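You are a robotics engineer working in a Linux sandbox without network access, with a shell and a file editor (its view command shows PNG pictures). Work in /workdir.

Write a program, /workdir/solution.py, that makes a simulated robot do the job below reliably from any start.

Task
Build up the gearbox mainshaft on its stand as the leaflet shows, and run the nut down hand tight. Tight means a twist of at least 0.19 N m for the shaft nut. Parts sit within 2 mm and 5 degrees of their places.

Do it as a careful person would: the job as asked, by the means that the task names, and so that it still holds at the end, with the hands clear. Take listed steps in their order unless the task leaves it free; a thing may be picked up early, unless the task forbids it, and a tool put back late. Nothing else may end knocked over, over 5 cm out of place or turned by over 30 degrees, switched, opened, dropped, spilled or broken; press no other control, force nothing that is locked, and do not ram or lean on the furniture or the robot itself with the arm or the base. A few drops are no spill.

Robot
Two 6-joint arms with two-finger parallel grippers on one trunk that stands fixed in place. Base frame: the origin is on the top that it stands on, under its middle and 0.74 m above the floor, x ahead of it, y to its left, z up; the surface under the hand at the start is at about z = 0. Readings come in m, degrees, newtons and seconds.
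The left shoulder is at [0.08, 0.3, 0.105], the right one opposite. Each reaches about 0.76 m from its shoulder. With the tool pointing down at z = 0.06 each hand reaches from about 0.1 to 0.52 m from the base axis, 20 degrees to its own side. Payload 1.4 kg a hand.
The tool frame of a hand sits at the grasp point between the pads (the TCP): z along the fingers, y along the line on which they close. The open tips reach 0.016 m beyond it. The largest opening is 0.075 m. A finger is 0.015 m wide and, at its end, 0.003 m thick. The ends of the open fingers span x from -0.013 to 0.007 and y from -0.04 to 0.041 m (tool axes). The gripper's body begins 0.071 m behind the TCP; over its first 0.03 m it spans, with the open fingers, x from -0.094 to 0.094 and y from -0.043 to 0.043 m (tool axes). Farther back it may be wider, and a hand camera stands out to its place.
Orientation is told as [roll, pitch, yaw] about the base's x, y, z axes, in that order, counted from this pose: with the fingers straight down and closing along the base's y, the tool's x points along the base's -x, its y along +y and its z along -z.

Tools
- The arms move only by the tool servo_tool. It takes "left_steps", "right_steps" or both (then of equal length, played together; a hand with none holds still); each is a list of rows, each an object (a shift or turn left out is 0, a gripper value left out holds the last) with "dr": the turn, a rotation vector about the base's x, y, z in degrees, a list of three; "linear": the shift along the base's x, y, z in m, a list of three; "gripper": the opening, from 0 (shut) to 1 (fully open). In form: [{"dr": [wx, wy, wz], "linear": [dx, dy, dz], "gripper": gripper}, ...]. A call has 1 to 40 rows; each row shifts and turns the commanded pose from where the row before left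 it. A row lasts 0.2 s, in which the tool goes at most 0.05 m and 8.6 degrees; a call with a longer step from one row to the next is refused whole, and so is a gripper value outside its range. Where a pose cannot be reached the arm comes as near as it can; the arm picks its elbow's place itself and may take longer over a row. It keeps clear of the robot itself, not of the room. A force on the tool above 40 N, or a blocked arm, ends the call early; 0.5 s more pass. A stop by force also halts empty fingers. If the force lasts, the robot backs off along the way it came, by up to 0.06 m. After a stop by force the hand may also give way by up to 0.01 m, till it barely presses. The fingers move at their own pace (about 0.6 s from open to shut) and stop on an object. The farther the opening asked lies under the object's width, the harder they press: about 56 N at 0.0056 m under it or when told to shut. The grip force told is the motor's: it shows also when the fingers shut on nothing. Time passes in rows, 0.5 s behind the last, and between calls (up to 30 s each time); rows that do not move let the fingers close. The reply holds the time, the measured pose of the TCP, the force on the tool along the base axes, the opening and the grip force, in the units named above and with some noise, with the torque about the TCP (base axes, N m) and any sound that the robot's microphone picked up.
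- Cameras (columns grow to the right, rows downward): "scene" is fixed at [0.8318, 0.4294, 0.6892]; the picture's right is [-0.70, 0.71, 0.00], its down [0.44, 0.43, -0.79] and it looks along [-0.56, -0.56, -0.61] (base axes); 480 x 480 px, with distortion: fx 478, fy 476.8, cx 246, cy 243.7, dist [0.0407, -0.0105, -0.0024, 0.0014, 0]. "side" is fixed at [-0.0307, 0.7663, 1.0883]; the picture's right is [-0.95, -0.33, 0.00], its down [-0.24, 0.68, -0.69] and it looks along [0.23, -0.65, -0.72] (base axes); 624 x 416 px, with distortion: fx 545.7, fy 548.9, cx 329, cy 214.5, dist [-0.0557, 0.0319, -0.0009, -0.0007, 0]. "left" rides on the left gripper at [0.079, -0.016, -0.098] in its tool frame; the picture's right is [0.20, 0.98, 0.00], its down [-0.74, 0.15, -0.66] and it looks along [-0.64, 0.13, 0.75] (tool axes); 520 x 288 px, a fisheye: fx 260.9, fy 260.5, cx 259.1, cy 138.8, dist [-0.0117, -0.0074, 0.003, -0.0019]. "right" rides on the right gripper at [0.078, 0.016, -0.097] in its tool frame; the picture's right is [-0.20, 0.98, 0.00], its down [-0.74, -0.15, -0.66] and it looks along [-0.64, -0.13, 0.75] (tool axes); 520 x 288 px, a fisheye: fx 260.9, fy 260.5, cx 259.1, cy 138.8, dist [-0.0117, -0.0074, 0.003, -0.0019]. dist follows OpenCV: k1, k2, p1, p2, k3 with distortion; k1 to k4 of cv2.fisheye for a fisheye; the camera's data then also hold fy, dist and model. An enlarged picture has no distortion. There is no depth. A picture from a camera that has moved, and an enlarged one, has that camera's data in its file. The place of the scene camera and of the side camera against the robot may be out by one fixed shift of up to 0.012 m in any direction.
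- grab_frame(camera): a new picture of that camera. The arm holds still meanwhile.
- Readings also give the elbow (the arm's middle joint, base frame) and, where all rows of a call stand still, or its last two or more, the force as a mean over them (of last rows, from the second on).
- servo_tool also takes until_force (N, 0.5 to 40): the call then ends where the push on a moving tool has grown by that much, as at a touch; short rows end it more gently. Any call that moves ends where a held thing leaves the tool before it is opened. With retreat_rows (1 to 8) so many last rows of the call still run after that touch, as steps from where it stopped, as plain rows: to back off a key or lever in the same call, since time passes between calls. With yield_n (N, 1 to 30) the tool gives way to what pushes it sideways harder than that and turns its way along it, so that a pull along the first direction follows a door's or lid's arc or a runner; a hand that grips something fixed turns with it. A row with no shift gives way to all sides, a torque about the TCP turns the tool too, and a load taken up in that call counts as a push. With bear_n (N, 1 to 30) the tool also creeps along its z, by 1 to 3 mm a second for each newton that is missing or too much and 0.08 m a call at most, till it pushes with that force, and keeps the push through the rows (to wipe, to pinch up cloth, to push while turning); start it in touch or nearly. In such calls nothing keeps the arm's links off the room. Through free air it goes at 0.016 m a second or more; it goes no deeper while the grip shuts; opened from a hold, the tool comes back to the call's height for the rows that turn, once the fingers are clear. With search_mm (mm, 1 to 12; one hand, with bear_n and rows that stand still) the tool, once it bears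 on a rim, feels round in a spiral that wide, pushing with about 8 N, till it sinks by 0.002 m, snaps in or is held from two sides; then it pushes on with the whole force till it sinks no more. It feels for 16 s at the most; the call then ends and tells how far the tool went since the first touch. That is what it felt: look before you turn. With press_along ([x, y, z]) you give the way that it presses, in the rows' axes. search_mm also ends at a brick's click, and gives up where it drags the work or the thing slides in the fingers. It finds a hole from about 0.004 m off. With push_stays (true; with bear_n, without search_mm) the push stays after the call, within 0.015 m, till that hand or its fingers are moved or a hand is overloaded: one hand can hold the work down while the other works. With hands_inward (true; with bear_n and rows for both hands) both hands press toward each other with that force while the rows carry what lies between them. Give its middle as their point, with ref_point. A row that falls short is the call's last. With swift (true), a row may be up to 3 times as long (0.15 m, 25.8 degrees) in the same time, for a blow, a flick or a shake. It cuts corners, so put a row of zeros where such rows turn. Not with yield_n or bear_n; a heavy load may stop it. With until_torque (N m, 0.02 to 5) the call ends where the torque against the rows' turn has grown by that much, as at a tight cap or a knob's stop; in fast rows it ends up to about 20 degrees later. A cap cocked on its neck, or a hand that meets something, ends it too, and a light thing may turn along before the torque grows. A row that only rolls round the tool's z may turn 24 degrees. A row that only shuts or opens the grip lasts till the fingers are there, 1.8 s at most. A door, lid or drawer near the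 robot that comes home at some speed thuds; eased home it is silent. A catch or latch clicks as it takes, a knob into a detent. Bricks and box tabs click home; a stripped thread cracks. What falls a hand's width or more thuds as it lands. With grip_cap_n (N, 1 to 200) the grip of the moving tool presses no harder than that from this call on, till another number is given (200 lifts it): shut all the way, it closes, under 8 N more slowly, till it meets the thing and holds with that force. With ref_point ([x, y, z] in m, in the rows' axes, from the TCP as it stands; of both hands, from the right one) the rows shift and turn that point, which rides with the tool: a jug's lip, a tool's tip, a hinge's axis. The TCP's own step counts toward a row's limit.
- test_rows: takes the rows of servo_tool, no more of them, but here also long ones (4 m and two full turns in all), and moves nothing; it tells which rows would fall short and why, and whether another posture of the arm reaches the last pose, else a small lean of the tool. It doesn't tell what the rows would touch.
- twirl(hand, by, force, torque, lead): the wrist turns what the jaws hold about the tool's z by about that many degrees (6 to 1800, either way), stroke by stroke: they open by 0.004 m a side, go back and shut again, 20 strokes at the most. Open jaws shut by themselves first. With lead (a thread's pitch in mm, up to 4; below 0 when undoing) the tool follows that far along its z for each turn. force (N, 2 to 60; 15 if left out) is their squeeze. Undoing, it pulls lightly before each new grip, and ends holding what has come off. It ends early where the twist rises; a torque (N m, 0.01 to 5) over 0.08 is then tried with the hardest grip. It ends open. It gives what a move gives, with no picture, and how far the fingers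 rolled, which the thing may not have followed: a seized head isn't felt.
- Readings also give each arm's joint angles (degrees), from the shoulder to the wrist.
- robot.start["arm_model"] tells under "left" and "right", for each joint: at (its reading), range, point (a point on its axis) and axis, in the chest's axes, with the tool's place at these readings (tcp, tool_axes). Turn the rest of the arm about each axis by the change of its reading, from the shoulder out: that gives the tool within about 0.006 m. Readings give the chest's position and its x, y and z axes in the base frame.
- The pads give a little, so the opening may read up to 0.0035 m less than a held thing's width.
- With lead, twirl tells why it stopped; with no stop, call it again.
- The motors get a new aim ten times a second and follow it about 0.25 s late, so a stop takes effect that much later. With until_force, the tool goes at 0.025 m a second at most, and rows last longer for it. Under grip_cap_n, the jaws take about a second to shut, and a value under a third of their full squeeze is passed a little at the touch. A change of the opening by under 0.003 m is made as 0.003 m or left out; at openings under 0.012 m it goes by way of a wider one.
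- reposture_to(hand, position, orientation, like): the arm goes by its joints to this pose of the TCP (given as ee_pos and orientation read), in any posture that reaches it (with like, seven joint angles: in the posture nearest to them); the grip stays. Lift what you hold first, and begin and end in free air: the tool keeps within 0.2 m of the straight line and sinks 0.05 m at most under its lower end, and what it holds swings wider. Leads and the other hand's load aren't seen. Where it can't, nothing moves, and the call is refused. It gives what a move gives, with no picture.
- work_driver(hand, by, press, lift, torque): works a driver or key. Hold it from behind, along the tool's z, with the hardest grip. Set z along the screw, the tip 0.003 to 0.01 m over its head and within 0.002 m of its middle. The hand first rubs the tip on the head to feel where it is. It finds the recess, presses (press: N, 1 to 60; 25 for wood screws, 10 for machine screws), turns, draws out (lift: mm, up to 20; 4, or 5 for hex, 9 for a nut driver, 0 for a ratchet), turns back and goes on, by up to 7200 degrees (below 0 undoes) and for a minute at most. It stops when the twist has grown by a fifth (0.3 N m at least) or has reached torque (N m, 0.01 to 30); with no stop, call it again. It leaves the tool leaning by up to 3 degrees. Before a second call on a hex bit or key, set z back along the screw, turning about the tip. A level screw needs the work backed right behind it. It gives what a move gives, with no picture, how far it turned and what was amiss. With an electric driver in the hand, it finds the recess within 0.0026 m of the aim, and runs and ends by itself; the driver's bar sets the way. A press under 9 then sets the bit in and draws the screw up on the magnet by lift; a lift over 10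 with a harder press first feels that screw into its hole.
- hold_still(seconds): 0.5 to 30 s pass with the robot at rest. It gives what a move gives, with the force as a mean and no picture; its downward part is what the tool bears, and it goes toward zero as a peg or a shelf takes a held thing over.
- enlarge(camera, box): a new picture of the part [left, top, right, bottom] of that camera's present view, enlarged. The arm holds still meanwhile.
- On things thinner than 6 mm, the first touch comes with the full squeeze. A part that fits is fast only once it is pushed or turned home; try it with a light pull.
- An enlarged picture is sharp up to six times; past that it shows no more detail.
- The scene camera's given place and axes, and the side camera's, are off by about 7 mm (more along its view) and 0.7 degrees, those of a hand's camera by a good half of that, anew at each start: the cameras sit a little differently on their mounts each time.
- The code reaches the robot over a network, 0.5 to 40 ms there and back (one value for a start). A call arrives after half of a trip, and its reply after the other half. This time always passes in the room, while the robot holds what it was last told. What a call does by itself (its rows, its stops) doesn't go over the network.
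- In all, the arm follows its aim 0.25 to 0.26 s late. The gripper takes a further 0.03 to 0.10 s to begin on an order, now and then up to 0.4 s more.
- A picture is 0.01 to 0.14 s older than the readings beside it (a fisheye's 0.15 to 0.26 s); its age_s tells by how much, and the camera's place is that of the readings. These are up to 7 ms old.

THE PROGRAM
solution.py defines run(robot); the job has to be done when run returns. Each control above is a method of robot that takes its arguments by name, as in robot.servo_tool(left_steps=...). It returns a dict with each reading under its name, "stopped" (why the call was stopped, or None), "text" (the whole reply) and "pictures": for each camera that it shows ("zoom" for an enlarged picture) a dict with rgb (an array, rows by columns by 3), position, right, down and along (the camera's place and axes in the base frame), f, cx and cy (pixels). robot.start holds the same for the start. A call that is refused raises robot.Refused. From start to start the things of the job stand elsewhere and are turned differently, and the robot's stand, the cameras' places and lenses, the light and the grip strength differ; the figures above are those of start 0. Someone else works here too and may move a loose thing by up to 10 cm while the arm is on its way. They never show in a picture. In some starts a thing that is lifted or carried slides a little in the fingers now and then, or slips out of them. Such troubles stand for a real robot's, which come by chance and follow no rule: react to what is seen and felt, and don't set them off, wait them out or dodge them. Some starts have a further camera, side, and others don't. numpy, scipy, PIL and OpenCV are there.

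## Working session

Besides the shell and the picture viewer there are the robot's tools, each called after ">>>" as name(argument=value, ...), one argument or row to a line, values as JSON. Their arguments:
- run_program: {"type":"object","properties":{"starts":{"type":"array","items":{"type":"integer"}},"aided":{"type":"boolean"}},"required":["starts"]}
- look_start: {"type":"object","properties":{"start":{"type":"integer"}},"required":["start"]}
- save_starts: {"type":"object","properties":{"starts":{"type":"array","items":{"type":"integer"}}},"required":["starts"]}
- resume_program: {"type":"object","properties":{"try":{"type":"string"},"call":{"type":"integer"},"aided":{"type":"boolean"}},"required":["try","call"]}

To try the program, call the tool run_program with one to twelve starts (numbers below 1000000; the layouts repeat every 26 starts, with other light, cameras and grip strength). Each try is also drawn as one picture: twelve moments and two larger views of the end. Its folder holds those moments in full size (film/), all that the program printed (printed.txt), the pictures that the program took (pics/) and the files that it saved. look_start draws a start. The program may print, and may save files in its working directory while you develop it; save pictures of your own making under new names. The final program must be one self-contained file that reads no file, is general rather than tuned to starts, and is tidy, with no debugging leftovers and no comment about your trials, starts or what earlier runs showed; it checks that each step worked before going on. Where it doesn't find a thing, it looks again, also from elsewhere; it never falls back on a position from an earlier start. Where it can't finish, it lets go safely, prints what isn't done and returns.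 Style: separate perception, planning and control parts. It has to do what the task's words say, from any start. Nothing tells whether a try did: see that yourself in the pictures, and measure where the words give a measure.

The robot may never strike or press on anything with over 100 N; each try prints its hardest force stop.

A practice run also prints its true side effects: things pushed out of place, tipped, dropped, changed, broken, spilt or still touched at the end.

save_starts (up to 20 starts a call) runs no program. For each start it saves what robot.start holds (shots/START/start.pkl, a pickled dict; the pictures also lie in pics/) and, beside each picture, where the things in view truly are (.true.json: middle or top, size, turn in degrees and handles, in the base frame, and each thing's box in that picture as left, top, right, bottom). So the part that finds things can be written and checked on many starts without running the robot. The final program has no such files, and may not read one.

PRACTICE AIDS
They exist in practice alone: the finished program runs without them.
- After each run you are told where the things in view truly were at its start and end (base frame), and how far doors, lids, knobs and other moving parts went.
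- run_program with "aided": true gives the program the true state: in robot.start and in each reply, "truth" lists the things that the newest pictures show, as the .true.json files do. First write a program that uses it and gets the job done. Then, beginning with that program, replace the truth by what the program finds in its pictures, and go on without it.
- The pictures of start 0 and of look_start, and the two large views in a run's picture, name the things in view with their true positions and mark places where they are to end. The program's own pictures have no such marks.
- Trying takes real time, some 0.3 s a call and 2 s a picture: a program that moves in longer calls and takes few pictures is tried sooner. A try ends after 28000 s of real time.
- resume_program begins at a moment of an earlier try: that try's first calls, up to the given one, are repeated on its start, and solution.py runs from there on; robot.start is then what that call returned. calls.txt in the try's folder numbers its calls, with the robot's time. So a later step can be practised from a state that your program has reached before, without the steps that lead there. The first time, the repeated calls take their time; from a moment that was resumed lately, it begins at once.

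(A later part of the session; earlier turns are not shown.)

```bash
cd /workdir && cat src/g_eyes.py src/h_room.py src/i_plan.py
```

```text
# ======================================================================================
# Perception: looking and measuring
# ======================================================================================
def outline(pose, radius, low, high):
    """Points round an upright cylinder about a pose."""
    return pose([polar(radius, a, z) for a in np.arange(8) * np.pi / 4 for z in (low, high)])


class Eyes:
    """Takes pictures, measures things in them, and keeps the calibration up to date."""

    def __init__(self, rig, arms, calibration):
        self.rig, self.arms, self.calibration = rig, arms, calibration
        self.lenses = {name: View(picture) for name, picture in rig.robot.start["pictures"].items()}
        self.mounts = {hand: camera_mount(hand) for hand in HANDS}

    def camera(self, name):
        """The camera's present pose as a function of the calibration's state."""
        if name not in HANDS:
            return lambda x=None: self.calibration.fixed_camera(name, self.lenses[name].pose, x)
        joints, mount = self.arms[name].joints, self.mounts[name]
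        return lambda x=None: self.calibration.tool(name, joints, x) @ mount

    def picture(self, name, box=None):
        if box is None:
            view = View(self.rig.call("grab_frame", camera=name)["pictures"][name])
        else:
            view = View(self.rig.call("enlarge", camera=name, box=[int(round(edge)) for edge in box])["pictures"]["zoom"])
        view.camera = self.camera(name)
        view.blockers = [(finger_shape(self.arms[name].width), self.mounts[name].inv)] if name in HANDS else []
        return view

    def close_up(self, name, points, border=8):
        """An enlarged picture of these points."""
        lens = self.lenses[name]
        pixels = lens.pixels(self.camera(name)().inv(points))
        low, high = (np.clip(corner, 0, lens.size) for corner in (pixels.min(0) - border, pixels.max(0) + border))
        half = np.clip((high - low).max() / 2, 36, lens.size.min() / 2)
        middle = np.clip((low + high) / 2, half, lens.size - half)
        return self.picture(name, [*(middle - half), *(middle + half)])

    def find_mount(self, hand):
        """Tell from the fingers how the camera sits on the hand; returns how well they matched."""
        view = self.picture(hand, (130, 50, 390, 288))
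        fit = locate(view, finger_shape(self.arms[hand].width), camera_mount(hand).inv, spread(np.array([3, 3, 4.5]), 0.3))
        if fit.score > 0.5:
            self.mounts[hand] = fit.pose.inv
        return fit.score

    def measure(self, view, shape, place, doubt, blockers=(), spin_known=False):
        """Fit a thing expected at place(state), give or take the doubt."""
        camera = view.camera()
        prior = camera.inv @ place(None)
        doubt = doubt + Calibration.NOISE + self.calibration.doubt(lambda x: (view.camera(x) @ prior).minus(place(x)))
        blockers = view.blockers + [(other, camera.inv @ pose) for other, pose in blockers]
        return locate(view, shape, prior, turned_spread(doubt, camera.R.T), blockers, spin_known)

    def learn(self, view, fit, place, doubt):
        """Improve the calibration by a fit of a thing that is at place(state), give or take the doubt."""
        noise = turned_spread(np.linalg.inv(fit.information + np.linalg.inv(spread(100, 30))), view.camera().R)
        return self.calibration.update(lambda x: (view.camera(x) @ fit.pose).minus(place(x)), noise + Calibration.NOISE + doubt)

    def loose_part(self, view, kind, pose, doubt, blockers=()):
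        """The pose of a part that lies flat near this pose, as seen from where the camera is believed to be, and the match."""
        fit = self.measure(view, kind.shape, lambda x: pose, spread(np.array([doubt / MM, doubt / MM, 0.3]), 0.15), blockers)
        if fit.score > GOOD_MATCH:
            seen = view.camera() @ fit.pose
            self.learn(view, fit, lambda x: Pose((*seen.p[:2], pose.p[2]), turn(UP * seen.yaw)), spread(np.array([100, 100, 0.3]), np.array([0.2, 0.2, 30])))
        return view.camera() @ fit.pose, fit.score

    def stand(self, view, stack, blockers=()):
        """The pose of the stand with what is on it, as seen from where the camera is believed to be, and the match."""
        fit = self.measure(view, stack, self.calibration.stand, np.zeros((6, 6)), blockers, True)
        if fit.score <= GOOD_MATCH:
            return self.calibration.stand(), fit.score
        self.learn(view, fit, self.calibration.stand, np.zeros((6, 6)))
        return view.camera() @ fit.pose, fit.score

    def held_part(self, view, hand, kind, hold, shift, tilt, blockers=()):
        """A part's pose in the tool's axes, and the match; it is expected at hold, give or take shift (mm) and tilt (degrees)."""
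        mount, camera = self.mounts[hand], view.camera()
        doubt = turned_spread(spread(np.array([shift, 0.7, shift]), np.array([1.0, tilt, 1.0])), mount.R.T)
        blockers = view.blockers + [(other, camera.inv @ pose) for other, pose in blockers]
        fit = locate(view, kind.shape, mount.inv @ hold, doubt, blockers, False)
        return mount @ fit.pose, fit.score

    def part_on_shaft(self, view, kind, stand, stack):
        """A part's pose in the stand's axes, at whatever height it sits, and the match."""
        stand = view.camera().inv @ stand
        blockers, small = view.blockers + [(stack, stand)], view.reduced(view.size.max() / 420)
        poses = [stand @ Pose(UP * z) for z in np.arange(kind.seat - 3 * MM, SHAFT_TOP + 3 * MM, 1.2 * MM)]
        scores = np.array([edge_sum(small, kind.shape.smooth, pose, blockers, 1.6) for pose in poses])
        peaks = [k for k in np.argsort(-scores) if scores[k] == scores[max(k - 1, 0):k + 2].max()][:4]
        doubt = turned_spread(spread(np.array([0.7, 0.7, 1.5]), 1.5), stand.R)
        fit = max((locate(view, kind.shape, poses[k], doubt, blockers, False) for k in peaks), key=lambda fit: fit.score * fit.count / (fit.count + 60))
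        return stand.inv @ fit.pose, fit.score


GOOD_MATCH = 0.3


def best_phase(view, shape, pose, angles, blockers=()):
    """Of the pose turned by each angle, the one at which these edges match best, and by how much it leads."""
    local = view.camera().inv
    blockers = view.blockers + [(other, local @ place) for other, place in blockers]
    scores = np.array([refine(view, shape, local @ pose.spun(a), local @ pose.spun(a), spread(0.15, 0.2), blockers, (3,)).score for a in angles])
    return pose.spun(angles[scores.argmax()]), np.diff(np.sort(scores))[-1]
# ======================================================================================
# Planning: the room and the ways through it
# ======================================================================================
class Room:
    """Obstacles: upright cylinders (x, y, radius, top), balls (x, y, z, radius) and convex blocks (planes)."""

    def __init__(self, cylinders=(), balls=(), blocks=()):
        self.cylinders, self.balls, self.blocks = np.reshape(cylinders, (-1, 4)), np.reshape(balls, (-1, 4)), list(blocks)

    def distance(self, points):
        """From each point to the nearest obstacle, the bench aside."""
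        p = points[..., None, :]
        aside = np.hypot(p[..., 0] - self.cylinders[:, 0], p[..., 1] - self.cylinders[:, 1]) - self.cylinders[:, 2]
        above = p[..., 2] - self.cylinders[:, 3]
        found = [np.hypot(np.maximum(aside, 0), np.maximum(above, 0)) + np.minimum(np.maximum(aside, above), 0),
                 np.linalg.norm(p - self.balls[:, :3], axis=-1) - self.balls[:, 3]]
        found += [(points @ planes[:, :3].T - planes[:, 3]).max(-1, keepdims=True) for planes in self.blocks]
        return np.concatenate(found, -1).min(-1, initial=1.0)

    def gaps(self, hand, joints, balls):
        """The gap between each ball of an arm and the room, for each set of joint angles."""
        points = place_balls(hand, joints, balls)
        gap = np.minimum(self.distance(points), points[..., 2] + 0.012 * (np.arange(len(balls)) < FINGER_BALLS)) - balls[:, 4]
        return np.minimum(gap, np.where(balls[:, 0] > 3, own_distance(hand, joints, points) - balls[:, 4], 1))


def own_distance(hand, joints, points):
    """From each point to the arm's own pedestal and upper arm."""
    aside = np.linalg.norm(points[..., :2] - arm_base(hand)[:2], axis=-1) - 0.06
    origins, axes = link_frames(hand, joints)
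    local = (points - origins[..., None, 1, :]) @ axes[..., 1, :, :]
    local[..., 2] -= np.clip(local[..., 2], 0, JOINT_STEPS[2, 2])
    return np.minimum(np.hypot(np.maximum(aside, 0), np.maximum(points[..., 2] - 0.15, 0)), np.linalg.norm(local, axis=-1) - 0.05)


MAST = [(-0.3 * z + 0.004, 0, z, 0.036) for z in np.arange(0.1, 0.6, 0.03)] + [(-0.12, 0, 0.67, 0.08), (0, 0, 0.06, 0.05)]


def block(pose, planes):
    """Planes (normal, offset) given in a thing's axes, in the base frame."""
    planes = np.array(planes, float)
    normals = planes[:, :3] @ pose.R.T
    return np.c_[normals, planes[:, 3] + normals @ pose.p]


def between(a, b, step=2 * DEG):
    return a + np.linspace(0, 1, int(np.abs(b - a).max() / step) + 2)[:, None] * (b - a)


def find_way(hand, start, goal, gap, margin, rng, tries=400):
    """Joint-space waypoints from start to goal; gap(joints) stays over the margin, or near the ends over what it is there."""
    ends = np.array([start, goal])
    end_points, end_gaps = link_frames(hand, ends)[0][:, 6], gap(ends)

    def free(a, b):
        path = between(a, b)
        away = np.linalg.norm(link_frames(hand, path)[0][:, None, 6] - end_points, axis=-1)
        return (gap(path) >= np.minimum(margin, (end_gaps - 1.5 * MM + 0.25 * away).min(1))).all()

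    def length(way):
        origins = link_frames(hand, np.array(way))[0][:, 6]
        return np.linalg.norm(np.diff(origins, axis=0), axis=1).sum() + 0.08 * np.abs(np.diff(way, axis=0)).max(1).sum()

    def raised(joints):
        tool = forward(hand, joints)
        inward = -heading(joints[0] * MIRROR[hand][1])
        for rise, back, lean in itertools.product((0.03, 0.06, 0.11, 0.17, 0.22), (0, 0.05, 0.11, -0.06), (0, 25 * DEG)):
            q = inverse(hand, tool.moved(np.r_[UP * rise + inward * back, np.cross(UP, inward) * lean]))
            if joint_room(q) > 3 * DEG:
                yield q

    if free(start, goal):
        return [start, goal]
    outs, ins = ([end] + [q for q in raised(end) if free(end, q)] for end in ends)
    for a, b in sorted(itertools.product(outs, ins), key=lambda pair: length([start, *pair, goal]))[:250]:
        if free(a, b):
            return shortened([start, a, b, goal], free)
    trees = [[(q, [end, q]) for q in nodes] for end, nodes in zip(ends, (outs, ins))]
    for _ in range(tries):
        azimuth = rng.uniform(*np.sort(ends[:, 0]) + (-0.5, 0.5)) * MIRROR[hand][1]
        q = inverse(hand, Pose(arm_base(hand) + heading(azimuth) * rng.uniform(0.13, 0.42) + UP * rng.uniform(0.07, 0.3),
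                               attitude(azimuth + rng.uniform(-1, 1), rng.uniform(0, 50 * DEG))))
        if joint_room(q) < 3 * DEG or gap(q) < margin:
            continue
        links = []
        for tree in trees:
            near = sorted(tree, key=lambda node: np.abs(node[0] - q).sum())[:4]
            links.append(next((way + [q] for node, way in near if free(node, q)), None))
            if links[-1]:
                tree.append((q, links[-1]))
        if all(links):
            return shortened(links[0] + links[1][::-1], free)
    return None


def shortened(way, free):
    kept, k = [way[0]], 0
    while k < len(way) - 1:
        k = next((j for j in range(len(way) - 1, k + 1, -1) if free(way[k], way[j])), k + 1)
        kept.append(way[k])
    return kept


# ======================================================================================
# Planning: what is on the bench, and how to take each part and bring it to the shaft
# ======================================================================================
TIP_DROP = 16.5 * MM
PAD_MIDDLE = 8.5 * MM
JOINT_SPARE = 5 * DEG
LIFT = 35 * MM
LEAFLET_PLANES = [(1, 0, 0, 0.21), (-1, 0, 0, 0.21), (0, 1, 0, 0.1), (0, 0, 1, 0.267), (0, -0.875, 0.484, 0.0844)]
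UNSEEN_BACK = np.array([(-0.875, 0, 0.484, -0.32), (0, 0, 1, 0.267)])


def slab(x, y, top):
    return [(1, 0, 0, x), (-1, 0, 0, x), (0, 1, 0, y), (0, -1, 0, y), (0, 0, 1, top)]


@dataclass(eq=False)
class Part:
    """What is known of a part: the pose of its underside while it lies loose, and how far that may be off."""
    kind: Kind
    pose: Pose = None
    doubt: float = 0.01
    fitted: bool = False
    spin: float = 0.0


class Bench:
    """All that is known of the things."""

    def __init__(self, calibration):
        self.calibration = calibration
        self.parts = {kind: Part(kind) for kind in KINDS}
        self.leaflet = self.board = None
        self.stack, self.unseen = STAND, SHAFT_TOP

    @property
    def stand(self):
        return self.calibration.stand()

    def loose(self):
        return [part for part in self.parts.values() if part.pose is not None and not part.fitted]

    def fit(self, part):
        part.fitted = True
        self.stack = self.stack + part.kind.shape.smooth.placed(part.kind.seat / MM)

    def room(self, balls=(), without=None, shaft=True):
        x, y, _ = self.stand.p
        cylinders = [(*part.pose.p[:2], part.kind.shape.radius, part.pose.p[2] + part.kind.height) for part in self.loose() if part is not without]
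        cylinders += [(x, y, 0.036, 0.033)] + [(*arm_base(hand)[:2], 0.05, 0.02) for hand in HANDS]
        if shaft:
            cylinders += [(x, y, 0.019, 0.05), (x, y, 0.012, SHAFT_TOP)]
            cylinders += [(x, y, kind.shape.radius, kind.seat + kind.height) for kind, part in self.parts.items() if part.fitted]
        blocks = [block(self.stand, slab(0.06, 0.06, 0.015))]
        blocks.append(block(self.leaflet, LEAFLET_PLANES) if self.leaflet else UNSEEN_BACK)
        if self.unseen:
            blocks.append(np.array([(0, 0, 1, self.unseen)]))
        if self.board:
            blocks += [block(self.board, slab(0.125, 0.033, 0.008)), block(self.board, slab(0.12, 0.008, RIB_TOP))]
        return Room(cylinders, np.vstack([MAST, np.reshape(balls, (-1, 4))]), blocks)


def other_hand(hand):
    return HANDS[hand == "left"]


def parking_pose(hand):
    out = -0.9 * MIRROR[hand][1]
    return Pose(arm_base(hand) + heading(out) * 0.27 + UP * 0.2, attitude(out, 25 * DEG))


def lookout_poses(hand, near):
    """Tool poses from which the hand's camera overlooks the bench, far out or near the arm's base."""
    reach, height, lean = (0.18, 0.11, 5 * DEG) if near else (0.2, 0.21, 25 * DEG)
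    azimuths = np.array([85, 35, -15, -65] if near else [80, 40, 0, -45]) * DEG * MIRROR[hand][1]
    return [Pose(arm_base(hand) + heading(a) * reach + UP * height, attitude(a, lean)) for a in azimuths]


def grasp_pose(kind, place, facing, lean):
    """The tool pose that takes a part whose underside is at this place."""
    return Pose(place + UP * (kind.tips + TIP_DROP) - heading(facing) * PAD_MIDDLE * np.sin(lean), attitude(facing, lean))


def grasp_opening(kind):
    return min(2 * kind.shape.radius + 0.016, FULL_OPENING)


def stretch(hand, place):
    """The cost of working far from an arm's base, where it is least steady."""
    return 8 * max(0, np.linalg.norm(place - arm_base(hand)) - 0.36)


def load_balls(kind, hold):
    """Balls in the tool's axes that roughly fill a held part."""
    size = max(kind.height / 2 + 2 * MM, kind.shape.radius / 3)
    rim = max(kind.shape.radius - size + 2 * MM, 0)
    return np.c_[hold([polar(rim * (k < 6), k * np.pi / 3, kind.height / 2) for k in range(7)]), np.full(7, size)]


def on_shaft(tool, hold, stand, height, spin=0.0):
    """The tool pose near this one that puts the held part on the shaft's axis, its underside at this height."""
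    R = turn(stand.axis * spin) @ turn(swing(tool.R @ hold.axis, stand.axis)) @ tool.R
    return Pose(stand(UP * height) - R @ hold.p, R)


def lowest_height(hold):
    """How far down the shaft a held part can be brought before the gripper's body meets the shaft's end."""
    cosine = -hold.axis[2]
    return SHAFT_TOP + 3 * MM - (66 * MM + hold.p[2] - 7 * MM * np.sqrt(1 - cosine ** 2)) / cosine


def view_pose(hand, target, distance, elevation, facing, off_axis=28 * DEG):
    """The tool pose from which the camera sees the target so far from the line of the fingers."""
    R = attitude(facing, np.pi / 2 - elevation - off_axis)
    eye = target - distance * (heading(facing) * np.cos(elevation) - UP * np.sin(elevation))
    return Pose(eye - R @ camera_mount(hand).p, R)


@dataclass
class Grasp:
    hand: str
    facing: float
    lean: float
    cost: float


class Planner:
    """Chooses hands, grasps and ways."""
    LEANS = np.arange(0, 41, 5) * DEG

    def __init__(self, bench, arms):
        self.bench, self.arms, self.rng = bench, arms, np.random.default_rng(0)

    def room(self, hand, parked=True, **options):
        """The room of one arm, with the other arm in it: parked, or where it is now."""
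        other = other_hand(hand)
        balls = body_balls(other, FULL_OPENING)
        joints = inverse(other, parking_pose(other) if parked else self.arms[other].pose)
        pedestal = [(*arm_base(other)[:2], z, 0.06) for z in (0.04, 0.11)]
        return self.bench.room(np.vstack([np.c_[place_balls(other, joints, balls), balls[:, 4]], pedestal]), **options)

    def spare(self, hand, poses):
        """How far the joints stay from their stops at these poses."""
        return min(joint_room(self.bench.calibration.joints(hand, pose)) for pose in poses)

    def gaps(self, hand, poses, room, opening=FULL_OPENING):
        """The least gap of the fingers and of the rest of the arm at these poses, or None if one is out of reach."""
        joints = [inverse(hand, pose) for pose in poses]
        if any(q is None for q in joints) or self.spare(hand, poses) < JOINT_SPARE:
            return None
        gaps = room.gaps(hand, np.array(joints), body_balls(hand, opening))
        return gaps[:, :FINGER_BALLS].min(), gaps[:, FINGER_BALLS:].min()

    def first_free(self, hand, poses, margin=0.025):
        room = self.room(hand)
        return next((pose for pose in poses if min(self.gaps(hand, [pose], room) or [0]) > margin), None)

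    def way(self, hand, goal, load=None, without=None):
        """Joint angles to be read along a free way to the goal."""
        arm, room = self.arms[hand], self.room(hand, False, without=without)
        balls, end = body_balls(hand, arm.width, load), inverse(hand, goal)
        for margin in (0.03, 0.018, 0.01):
            way = None if end is None else find_way(hand, inverse(hand, arm.pose), end, lambda q: room.gaps(hand, q, balls).min(-1), margin, self.rng)
            way = way and [self.bench.calibration.joints(hand, forward(hand, q)) for q in way[1:]]
            if way and min(map(joint_room, way)) > -DEG:
                return way
        raise Trouble(f"the {hand} arm finds no free way")

    def grasps(self, hand, part, place):
        """For each lean, the best way for a hand to take or set down a part at this place."""
        kind, room, found = part.kind, self.room(hand, without=part), []
        for lean in self.LEANS:
            options = []
            for swerve in np.arange(-100, 101, 10) * DEG:
                facing = bearing(hand, place) + swerve
                askew = abs(wrap(facing - self.bench.board.yaw, np.pi)) if place[2] > RIB_TOP / 2 and self.bench.board else 0
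                tool = grasp_pose(kind, place, facing, lean)
                poses = [tool.shifted(-tool.axis * back) for back in (0, 0.025, 0.05)] + [tool.shifted(UP * LIFT)]
                gaps = self.gaps(hand, poses, room, grasp_opening(kind))
                if gaps and gaps[0] > -2 * MM and gaps[1] > 4 * MM and askew < 50 * DEG:
                    cost = (0.3 * swerve ** 2 + 1.5 * askew ** 2 + 2 * max(0, 1 - gaps[0] / 0.008) ** 2 + 3 * max(0, 1 - gaps[1] / 0.025) ** 2
                            + 2 * max(0, 1 - self.spare(hand, poses) / (15 * DEG)) ** 2 + stretch(hand, place))
                    options.append(Grasp(hand, facing, lean, cost))
            found += [min(options, key=lambda grasp: grasp.cost)] if options else []
        return found

    def approach(self, hand, kind, lean, sweep=0.0):
        """The best side from which a hand that leans so brings a part down the shaft, or None; sweep is the turn it needs each way."""
        room, stand, options = self.room(hand, shaft=False), self.bench.stand.p, []
        for swerve in np.arange(-60, 61, 10) * DEG:
            facing = bearing(hand, stand) + swerve
            poses = [grasp_pose(kind, stand + UP * z, facing + a, lean) for z in (max(kind.seat, 0.06), SHAFT_TOP + 0.015) for a in {-sweep, sweep}]
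            gaps = self.gaps(hand, poses, room)
            if gaps and min(gaps) > 0.012:
                cost = 0.3 * swerve ** 2 + 3 * max(0, 1 - gaps[1] / 0.035) ** 2 + 3 * max(0, 1 - self.spare(hand, poses) / (18 * DEG)) ** 2
                options.append(Grasp(hand, facing, lean, cost))
        return min(options, key=lambda grasp: grasp.cost, default=None)

    def direct(self, part, place):
        """The best grasp from which the same hand can fit the part, or None."""
        options = []
        for hand in HANDS:
            for grasp in self.grasps(hand, part, place):
                approach = self.approach(hand, part.kind, grasp.lean, 35 * DEG * (part.kind in (HUB, NUT)))
                if approach:
                    liking = ((grasp.lean - (35 if part.kind is WASHER else 30 if part.kind.seat < 0.07 else 18 if part.kind is NUT else 25) * DEG) / (15 * DEG)) ** 2
                    options.append(Grasp(hand, grasp.facing, grasp.lean, grasp.cost + approach.cost + stretch(hand, self.bench.stand.p) + liking))
        return min(options, key=lambda grasp: grasp.cost, default=None)
```

```bash
cd /workdir && cat src/j_arm.py src/k_job.py
```

```text
# ======================================================================================
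# Control: the arms
# ======================================================================================
class Trouble(Exception):
    """A step did not work."""


class Rig:
    """The robot and its newest readings."""

    def __init__(self, robot):
        self.robot, self.reading = robot, robot.start

    def call(self, control, **arguments):
        try:
            reply = getattr(self.robot, control)(**arguments)
        except self.robot.Refused as refusal:
            raise Trouble(f"{control} was refused: {refusal}") from None
        if "left_ee_pos" in reply:
            self.reading = reply
        return reply


def cheapest_step(scaled, error, sense):
    """The joint step that best removes a scaled error, moving few joints and reversing fewer."""
    best, weight = (np.inf, np.zeros(6)), np.linalg.norm(scaled, axis=0)
    for chosen in itertools.product((False, True), repeat=6):
        chosen, step = np.array(chosen), np.zeros(6)
        if chosen.any():
            A = scaled[:, chosen]
            step[chosen] = np.linalg.solve(A.T @ A + np.diag(0.01 * weight[chosen] ** 2), A.T @ error)
            jitter = np.where(np.sign(step) == sense, 0.07, 0.14) * weight * Arm.PLAY * chosen
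            best = min(best, (((error - scaled @ step) ** 2).sum() + (jitter ** 2).sum(), step), key=lambda pair: pair[0])
    return best[1]


class Arm:
    """One arm, moved in its joints with the lead that their friction and sag ask for."""
    PLAY = np.array([0.42, 0.95, 1.08, 1.28, 1.18, 0.9]) * DEG
    STIFFNESS = np.array([80, 80, 80, 10, 10, 10.0])
    SAG = np.array([0.0, 0.0, -0.35, 0.1, 0.0, 0.0]) * DEG

    def __init__(self, rig, hand, calibration):
        self.rig, self.hand, self.calibration = rig, hand, calibration
        self.command = self.read_pose
        self.joints = inverse(hand, self.command)
        self.play, self.sag, self.sense = self.PLAY.copy(), self.SAG.copy(), np.zeros(6)

    def read(self, name):
        return self.rig.reading[f"{self.hand}_{name}"]

    @property
    def read_pose(self):
        return Pose(self.read("ee_pos"), Rotation.from_euler("xyz", self.read("orientation"), degrees=True).as_matrix() @ FINGERS_DOWN)

    @property
    def pose(self):
        """Where the tool is believed truly to be."""
        return self.calibration.tool(self.hand, self.joints)

    @property
    def aim(self):
        return inverse(self.hand, self.command)

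    @property
    def width(self):
        return self.read("width")

    def servo(self, rows, **options):
        reply = self.rig.call("servo_tool", **{f"{self.hand}_steps": rows}, **options)
        motors = inverse(self.hand, self.read_pose)
        self.joints = np.clip(self.joints, motors - Calibration.BACKLASH, motors + Calibration.BACKLASH)
        return reply["stopped"] or ("out of reach" if "out of reach" in reply["text"] else None)

    def grip(self, opening, **options):
        self.servo([{"gripper": float(np.clip(opening / FULL_OPENING, 0, 1))}, {"linear": [0, 0, 0]}], **options)

    def rows(self, aims, pace):
        """Rows through these joint aims, and the commanded pose after each."""
        rows, poses, last = [], [self.command], self.aim
        for aim in aims:
            tools = link_frames(self.hand, between(last, aim))[0][:, 6]
            length = np.linalg.norm(np.diff(tools, axis=0), axis=1).max() * (len(tools) - 1)
            turning = np.linalg.norm(tool_jacobian(self.hand, (last + aim) / 2)[3:] @ (aim - last))
            count = int(max(length / 0.04, turning / (6.5 * DEG), np.abs(aim - last).max() / (7 * DEG)) / pace) + 1
            for k in range(1, count + 1):
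                poses.append(forward(self.hand, last + (aim - last) * k / count))
                step = poses[-1].minus(poses[-2])
                rows.append({"linear": step[:3].tolist(), "dr": (step[3:] / DEG).tolist()})
            last = aim
        return rows, poses[1:]

    def run(self, aims, pace=1.0, rest=0, check=False, **options):
        """Play joint aims; returns why the robot stopped, if it did."""
        aims = np.clip(aims, JOINT_RANGE[:, 0] + 0.3 * DEG, JOINT_RANGE[:, 1] - 0.3 * DEG)
        rows, poses = self.rows(aims, pace)
        rows, poses = rows + [{"linear": [0, 0, 0]}] * rest, poses + poses[-1:] * rest
        before = self.joints
        for first in range(0, len(rows), 40):
            some = rows[first:first + 40]
            if check and "fall short" in self.rig.call("test_rows", **{f"{self.hand}_steps": some})["text"]:
                raise Trouble(f"the {self.hand} arm cannot go that way")
            stop = self.servo(some, **options)
            self.command = self.read_pose if stop else poses[first + len(some) - 1]
            if stop:
                return stop
        moved = self.joints - before
        self.sense = np.where(abs(moved) > 0.15 * DEG, np.sign(moved), self.sense)
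        return None

    def learn_friction(self, moving, rate):
        """Update sag and play from how far the joints that just moved trail their aims."""
        miss = np.where(moving, self.aim - self.joints - self.sag - self.play * self.sense, 0)
        self.sag += rate * miss
        self.play = np.clip(self.play + 0.07 * miss * self.sense, 0.5 * self.PLAY, 1.8 * self.PLAY)

    def travel(self, way, pace=1.0):
        """Through free air along joint waypoints."""
        last = way[-1] - ([self.joints] + way)[-2]
        far = abs(last) > 2.5 * DEG
        stop = self.run(way[:-1] + [way[-1] + self.sag + np.where(far, 0.8, 0.5) * self.play * np.sign(last)], pace, rest=1, check=True)
        if stop:
            raise Trouble(f"the {self.hand} arm was stopped on its way ({stop})")
        self.sense = np.where(far, np.sign(last), self.sense)
        self.joints = np.where(far, inverse(self.hand, self.read_pose) - Calibration.BACKLASH * self.sense, self.joints)
        self.learn_friction(far, 0.4)

    def glide(self, poses, free=False, check=True, push=None, **options):
        """Along closely spaced true poses, one a row, the first being where the tool should be now; push is a point of the
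        tool and a force to be kept up there. Returns why it stopped, if it did."""
        path = [self.calibration.joints(self.hand, pose) for pose in poses]
        if min(map(joint_room, path)) < -2 * DEG:
            raise Trouble(f"the {self.hand} arm cannot reach so far")
        path = np.array(path)
        steps = np.diff(path, axis=0)
        drive = np.tanh(steps / (0.1 * np.abs(steps).max(1, keepdims=True) + 1e-9))
        aims = path + self.sag + self.play * np.vstack([0.8 * drive[0], drive])
        if push:
            aims += [self.lead(joints, *push) for joints in path]
        stop = self.run(aims, rest=1, check=check, **options)
        moving = (abs(drive[-1]) > 0.9) & (abs(path[-1] - path[0]) > DEG)
        if free and not stop:
            self.sense = np.where(moving, np.sign(drive[-1]), self.sense)
            self.learn_friction(moving, 0.4)
        return stop

    def line(self, goal, step=6 * MM, start=None, **options):
        """Straight to a true pose."""
        start = start or self.pose
        change = goal.minus(start)
        count = int(max(np.linalg.norm(change[:3]), np.linalg.norm(change[3:]) * 0.1) / step) + 1
        return self.glide([start.moved(change * k / count) for k in range(count + 1)], **options)

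    def lead(self, joints, point, force, torque=(0, 0, 0)):
        """How far the joints' aims must lie beyond them for this force at a point of the tool, and this torque."""
        lever = forward(self.hand, joints).R @ point
        return tool_jacobian(self.hand, joints).T @ np.r_[force, torque + np.cross(lever, force)] / self.STIFFNESS

    def bear(self, pose, point, force, torque=(0, 0, 0), way=None, pace=0.5):
        """Push from a true pose at which the tool is held up; way is the step that the tool would make if it were free."""
        joints = self.calibration.joints(self.hand, pose)
        if joint_room(joints) < -2 * DEG:
            raise Trouble(f"the {self.hand} arm cannot reach so far")
        step = np.zeros(6) if way is None else np.linalg.solve(tool_jacobian(self.hand, joints), way)
        drive = np.tanh(step / (0.25 * np.abs(step).max() + 1e-9))
        return self.run([joints + self.sag + step + self.play * drive + self.lead(joints, point, force, torque)], pace, rest=2, check=True)

    def settle(self, pose, point=(0, 0, 0), across=0.6 * MM, along=1.2 * MM, angle=0.6 * DEG, rounds=10):
        """Creep through free air until a point of the tool is this near to where it is at the true pose, and its axes within the angle."""
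        goal = self.calibration.joints(self.hand, pose)
        if joint_room(goal) < -2 * DEG:
            raise Trouble(f"the {self.hand} arm cannot reach so far")
        jacobian = tool_jacobian(self.hand, goal)
        jacobian[:3] += np.cross(jacobian[3:].T, pose.R @ point).T
        scaled = jacobian / np.array([across, across, along, angle, angle, angle])[:, None]
        stuck = np.zeros(6)
        for k in range(rounds + 1):
            now = self.joints
            error = scaled @ (goal - now)
            good = max(np.linalg.norm(error[:3]), np.linalg.norm(error[3:])) < 1 + 0.15 * max(0, k - 4)
            if good or k == rounds:
                return good
            step = cheapest_step(scaled, error, self.sense)
            sense = np.sign(step)
            onward = self.aim + 0.85 * step + sense * stuck
            back = now + self.sag + 0.8 * self.play * sense + 0.7 * step
            aim = np.where((sense == self.sense) | (sense * (back - onward) < 0), onward, back)
            if self.run([np.where(sense == 0, self.aim, aim)]):
                return False
            self.sense = np.where(sense == 0, self.sense, sense)
            moved = (self.joints - now) * sense
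            stuck = np.where((sense != 0) & (moved < 0.3 * abs(step)), 0.1 * self.PLAY, 0)
            self.learn_friction((sense != 0) & (moved > 0.15 * DEG), 0.25)
# ======================================================================================
# Control: the job
# ======================================================================================
ENTRIES = {WASHER: 99 * MM, LARGE_CAGE: 99 * MM, LARGE_GEAR: 83 * MM, LOWER_RING: 83 * MM, HUB: 99 * MM, SLEEVE: 99 * MM,
           UPPER_RING: 101.5 * MM, SMALL_GEAR: 125 * MM}
LET_GO = {LOWER_RING: 1.5 * MM, UPPER_RING: 2.5 * MM}


class Fitter:
    def __init__(self, robot):
        self.rig, self.calibration = Rig(robot), Calibration()
        self.arms = {hand: Arm(self.rig, hand, self.calibration) for hand in HANDS}
        self.eyes = Eyes(self.rig, self.arms, self.calibration)
        self.bench = Bench(self.calibration)
        self.planner = Planner(self.bench, self.arms)
        self.part = self.hold = None
        self.spline_votes = 0.0

    def go(self, hand, pose, pace=1.0):
        load = load_balls(self.part.kind, self.hold) if self.part else None
        self.arms[hand].travel(self.planner.way(hand, pose, load, self.part), pace)

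    def park(self, hand):
        if np.linalg.norm(self.arms[hand].pose.p - parking_pose(hand).p) > 0.03:
            self.go(hand, parking_pose(hand))

    def study_stand(self, hand):
        for swerve in np.array([0, 35, -35]) * DEG:
            middle = self.bench.stand(UP * 0.07)
            pose = self.planner.first_free(hand, (view_pose(hand, middle, distance, elevation * DEG, bearing(hand, middle) + swerve * share, 32 * DEG)
                                                  for share in (1, 0.5) for distance in (0.24, 0.28, 0.33) for elevation in (35, 25, 45)), 0.04)
            if pose:
                self.go(hand, pose)
                view = self.eyes.close_up(hand, np.vstack([outline(self.bench.stand, 0.085, 0, 0.01), self.bench.stand([UP * SHAFT_TOP])]), 16)
                stand, match = self.eyes.stand(view, STAND)
                if match > GOOD_MATCH:
                    turned, lead = best_phase(view, SHAFT_SPLINES, stand, (0, np.pi / 2))
                    self.spline_votes += lead * np.cos(2 * (turned.yaw - stand.yaw))

    def see_part(self, hand, part):
        view = self.eyes.close_up(hand, outline(part.pose, part.kind.shape.radius + 2 * part.doubt, 0, part.kind.height))
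        pose, match = self.eyes.loose_part(view, part.kind, part.pose, part.doubt)
        if match <= GOOD_MATCH:
            raise Trouble(f"the {part.kind.name} is not where it was")
        part.pose, part.doubt = Pose((*pose.p[:2], part.pose.p[2]), turn(UP * pose.yaw)), 1.5 * MM
        return view, pose

    def pick(self, part, grasp):
        arm, kind = self.arms[grasp.hand], part.kind
        self.park(other_hand(arm.hand))
        arm.grip(grasp_opening(kind))
        tool = grasp_pose(kind, part.pose.p, grasp.facing, grasp.lean)
        self.go(arm.hand, tool.shifted(-tool.axis * 0.06))
        view, pose = self.see_part(arm.hand, part)
        if kind is HUB:
            pose, lead = best_phase(view, HUB_BORE, pose, np.array([0, 20, 40]) * DEG)
        facing = grasp.facing
        if kind is NUT:
            facing += wrap(pose.yaw - facing, np.pi / 3)
        turned = pose
        tool = grasp_pose(kind, pose.p, facing, grasp.lean)
        near = tool.shifted(-tool.axis * (kind.height - kind.tips + 6 * MM) / np.cos(grasp.lean))
        arm.line(near, free=True)
        view, pose = self.see_part(arm.hand, part)
        tool = grasp_pose(kind, pose.p, facing, grasp.lean)
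        near = tool.shifted(-tool.axis * (kind.height - kind.tips + 4 * MM) / np.cos(grasp.lean))
        arm.settle(near, across=1.2 * MM, along=2 * MM, angle=DEG)
        arm.line(tool.shifted(UP * 1.5 * MM), 4 * MM, free=True)
        arm.settle(tool, (0, 0, PAD_MIDDLE), 0.9 * MM, 0.7 * MM, 0.7 * DEG)
        if kind is HUB:
            pose = pose.spun(np.round((pose.inv @ turned).yaw / (20 * DEG)) * 20 * DEG)
        hold = arm.pose.inv @ pose
        hold.p[1] = 0
        arm.grip(0)
        if abs(arm.width - kind.width + 1.5 * MM) > 3.5 * MM:
            raise Trouble(f"the fingers did not close on the {kind.name}")
        self.part, self.hold = part, hold
        arm.line(arm.pose.shifted(UP * LIFT), free=True)
        self.see_held(arm, self.eyes.close_up(arm.hand, self.held_outline(arm)), 2.5, 3)

    def held_outline(self, arm):
        return outline(arm.pose @ self.hold, self.part.kind.shape.radius + 2 * MM, -3 * MM, self.part.kind.height + 2 * MM)

    def see_held(self, arm, view, shift, tilt, blockers=()):
        kind = self.part.kind
        hold, match = self.eyes.held_part(view, arm.hand, kind, self.hold, shift, tilt, blockers)
        if match <= 0.8 * GOOD_MATCH:
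            raise Trouble(f"the {kind.name} is not seen in the hand")
        pitch = 2 * np.pi / max(kind.shape.symmetry, 1)
        self.hold = hold.spun(np.round((hold.inv @ self.hold).yaw / pitch) * pitch)

    def sight(self, arm, level):
        """Measure the held part and the shaft in one picture; level is the height of what the part meets next."""
        stand = self.bench.stand
        points = np.vstack([self.held_outline(arm), outline(stand, 0.02, level - 0.035, level)])
        view = self.eyes.close_up(arm.hand, points)
        self.see_held(arm, view, 2, 2, [(self.bench.stack, stand)])
        return self.eyes.stand(view, self.bench.stack, [(self.part.kind.shape, arm.pose @ self.hold)])[0]

    def height(self, arm, stand):
        return stand.inv((arm.pose @ self.hold).p)[2]

    def mating_turn(self, arm, stand):
        """The least turn about the shaft that puts the held part's splines into the gaps."""
        yaw = (stand.inv @ arm.pose @ self.hold).yaw
        if self.part.kind is HUB:
            return wrap(30 * DEG * (self.spline_votes > 0) - yaw, 60 * DEG)
        if self.part.kind is SLEEVE:
            return wrap(30 * DEG * (self.spline_votes > 0) + 10 * DEG - yaw, 20 * DEG)
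        return 0.0

    def line_up(self, arm, level, across):
        """Bring the held part onto the shaft's axis, just over this level."""
        for _ in range(3):
            stand = self.sight(arm, level)
            goal = on_shaft(arm.pose, self.hold, stand, level + 3 * MM, self.mating_turn(arm, stand))
            change = goal.minus(arm.pose)
            if max(np.linalg.norm(change[:3]) / (6 * MM), np.linalg.norm(change[3:]) / (3 * DEG)) > 1:
                arm.line(goal.shifted(UP * MM), 4 * MM, free=True)
            arm.settle(goal, self.hold.p, across)
            if np.linalg.norm(change[:2]) < 6 * MM and np.linalg.norm(change[3:]) < 5 * DEG:
                break
        return stand

    def lower(self, arm, stand, height):
        """Down the shaft's axis; returns how far short of the height the part stays."""
        start, top = arm.pose, self.height(arm, stand)
        levels = np.linspace(top, height, int((top - height) / 0.014) + 2)
        for upper, under in zip(levels, levels[1:]):
            stop = arm.line(start.shifted(stand.axis * (under - top)), 2.5 * MM, start.shifted(stand.axis * (upper - top)))
            if stop or self.height(arm, stand) > under + 4 * MM:
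                break
        return self.height(arm, stand) - height

    def press(self, arm, stand, height, limit):
        """Push the held part down with a growing force; returns how far short of the height it stays."""
        start, force = on_shaft(arm.pose, self.hold, stand, 0), 4.0
        level = self.height(arm, stand)
        while force <= limit and level > height:
            stop = arm.bear(start.shifted(stand.axis * level), self.hold.p, -stand.axis * force, way=np.r_[-stand.axis * 3 * MM, 0, 0, 0])
            before, level = level, self.height(arm, stand)
            force += 100 if stop else 4 if before - level < 1.5 * MM else 0
        arm.bear(start.shifted(stand.axis * level), self.hold.p, np.zeros(3))
        return self.height(arm, stand) - height

    def thread_on(self, arm):
        kind = self.part.kind
        lean = np.arccos(-self.hold.axis[2])
        approach = self.planner.approach(arm.hand, kind, lean, 35 * DEG * (kind in (HUB, NUT)))
        if approach is None:
            raise Trouble(f"the {kind.name} cannot be brought over the shaft")
        self.go(arm.hand, on_shaft(Pose(R=attitude(approach.facing, lean)), self.hold, self.bench.stand, SHAFT_TOP + 0.014), 0.6)
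        stand = self.line_up(arm, SHAFT_TOP, 1.2 * MM if kind in ENTRIES else 0.8 * MM)
        if kind in ENTRIES:
            self.lower(arm, stand, ENTRIES[kind] + 6 * MM)
            stand = self.line_up(arm, ENTRIES[kind], 0.6 * MM)
        self.seat(arm, stand)

    def seat(self, arm, stand):
        kind = self.part.kind
        goal = max(kind.seat + LET_GO.get(kind, 3 * MM if kind is NUT else 0.5 * MM), lowest_height(self.hold))
        self.lower(arm, stand, goal)
        if kind not in LET_GO and kind is not NUT:
            self.press(arm, stand, max(kind.seat - 1.5 * MM, lowest_height(self.hold) + 2 * MM), 32)

    def let_go(self, arm):
        arm.grip(grasp_opening(self.part.kind))
        self.part = self.hold = None
        arm.line(arm.pose.shifted(-arm.pose.axis * 0.03 - unit(arm.pose.axis * (1, 1, 0)) * 0.035), 8 * MM, free=True)

    def see_fitted(self, arm, kind):
        """The part's pose on the stand, and the match."""
        view = self.eyes.close_up(arm.hand, outline(self.bench.stand, 0.036, kind.seat - 0.03, kind.seat + kind.height + 0.025))
        stand, _ = self.eyes.stand(view, self.bench.stack, [(kind.shape, self.bench.stand @ Pose(UP * kind.seat))])
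        return self.eyes.part_on_shaft(view, kind, stand, self.bench.stack)
```

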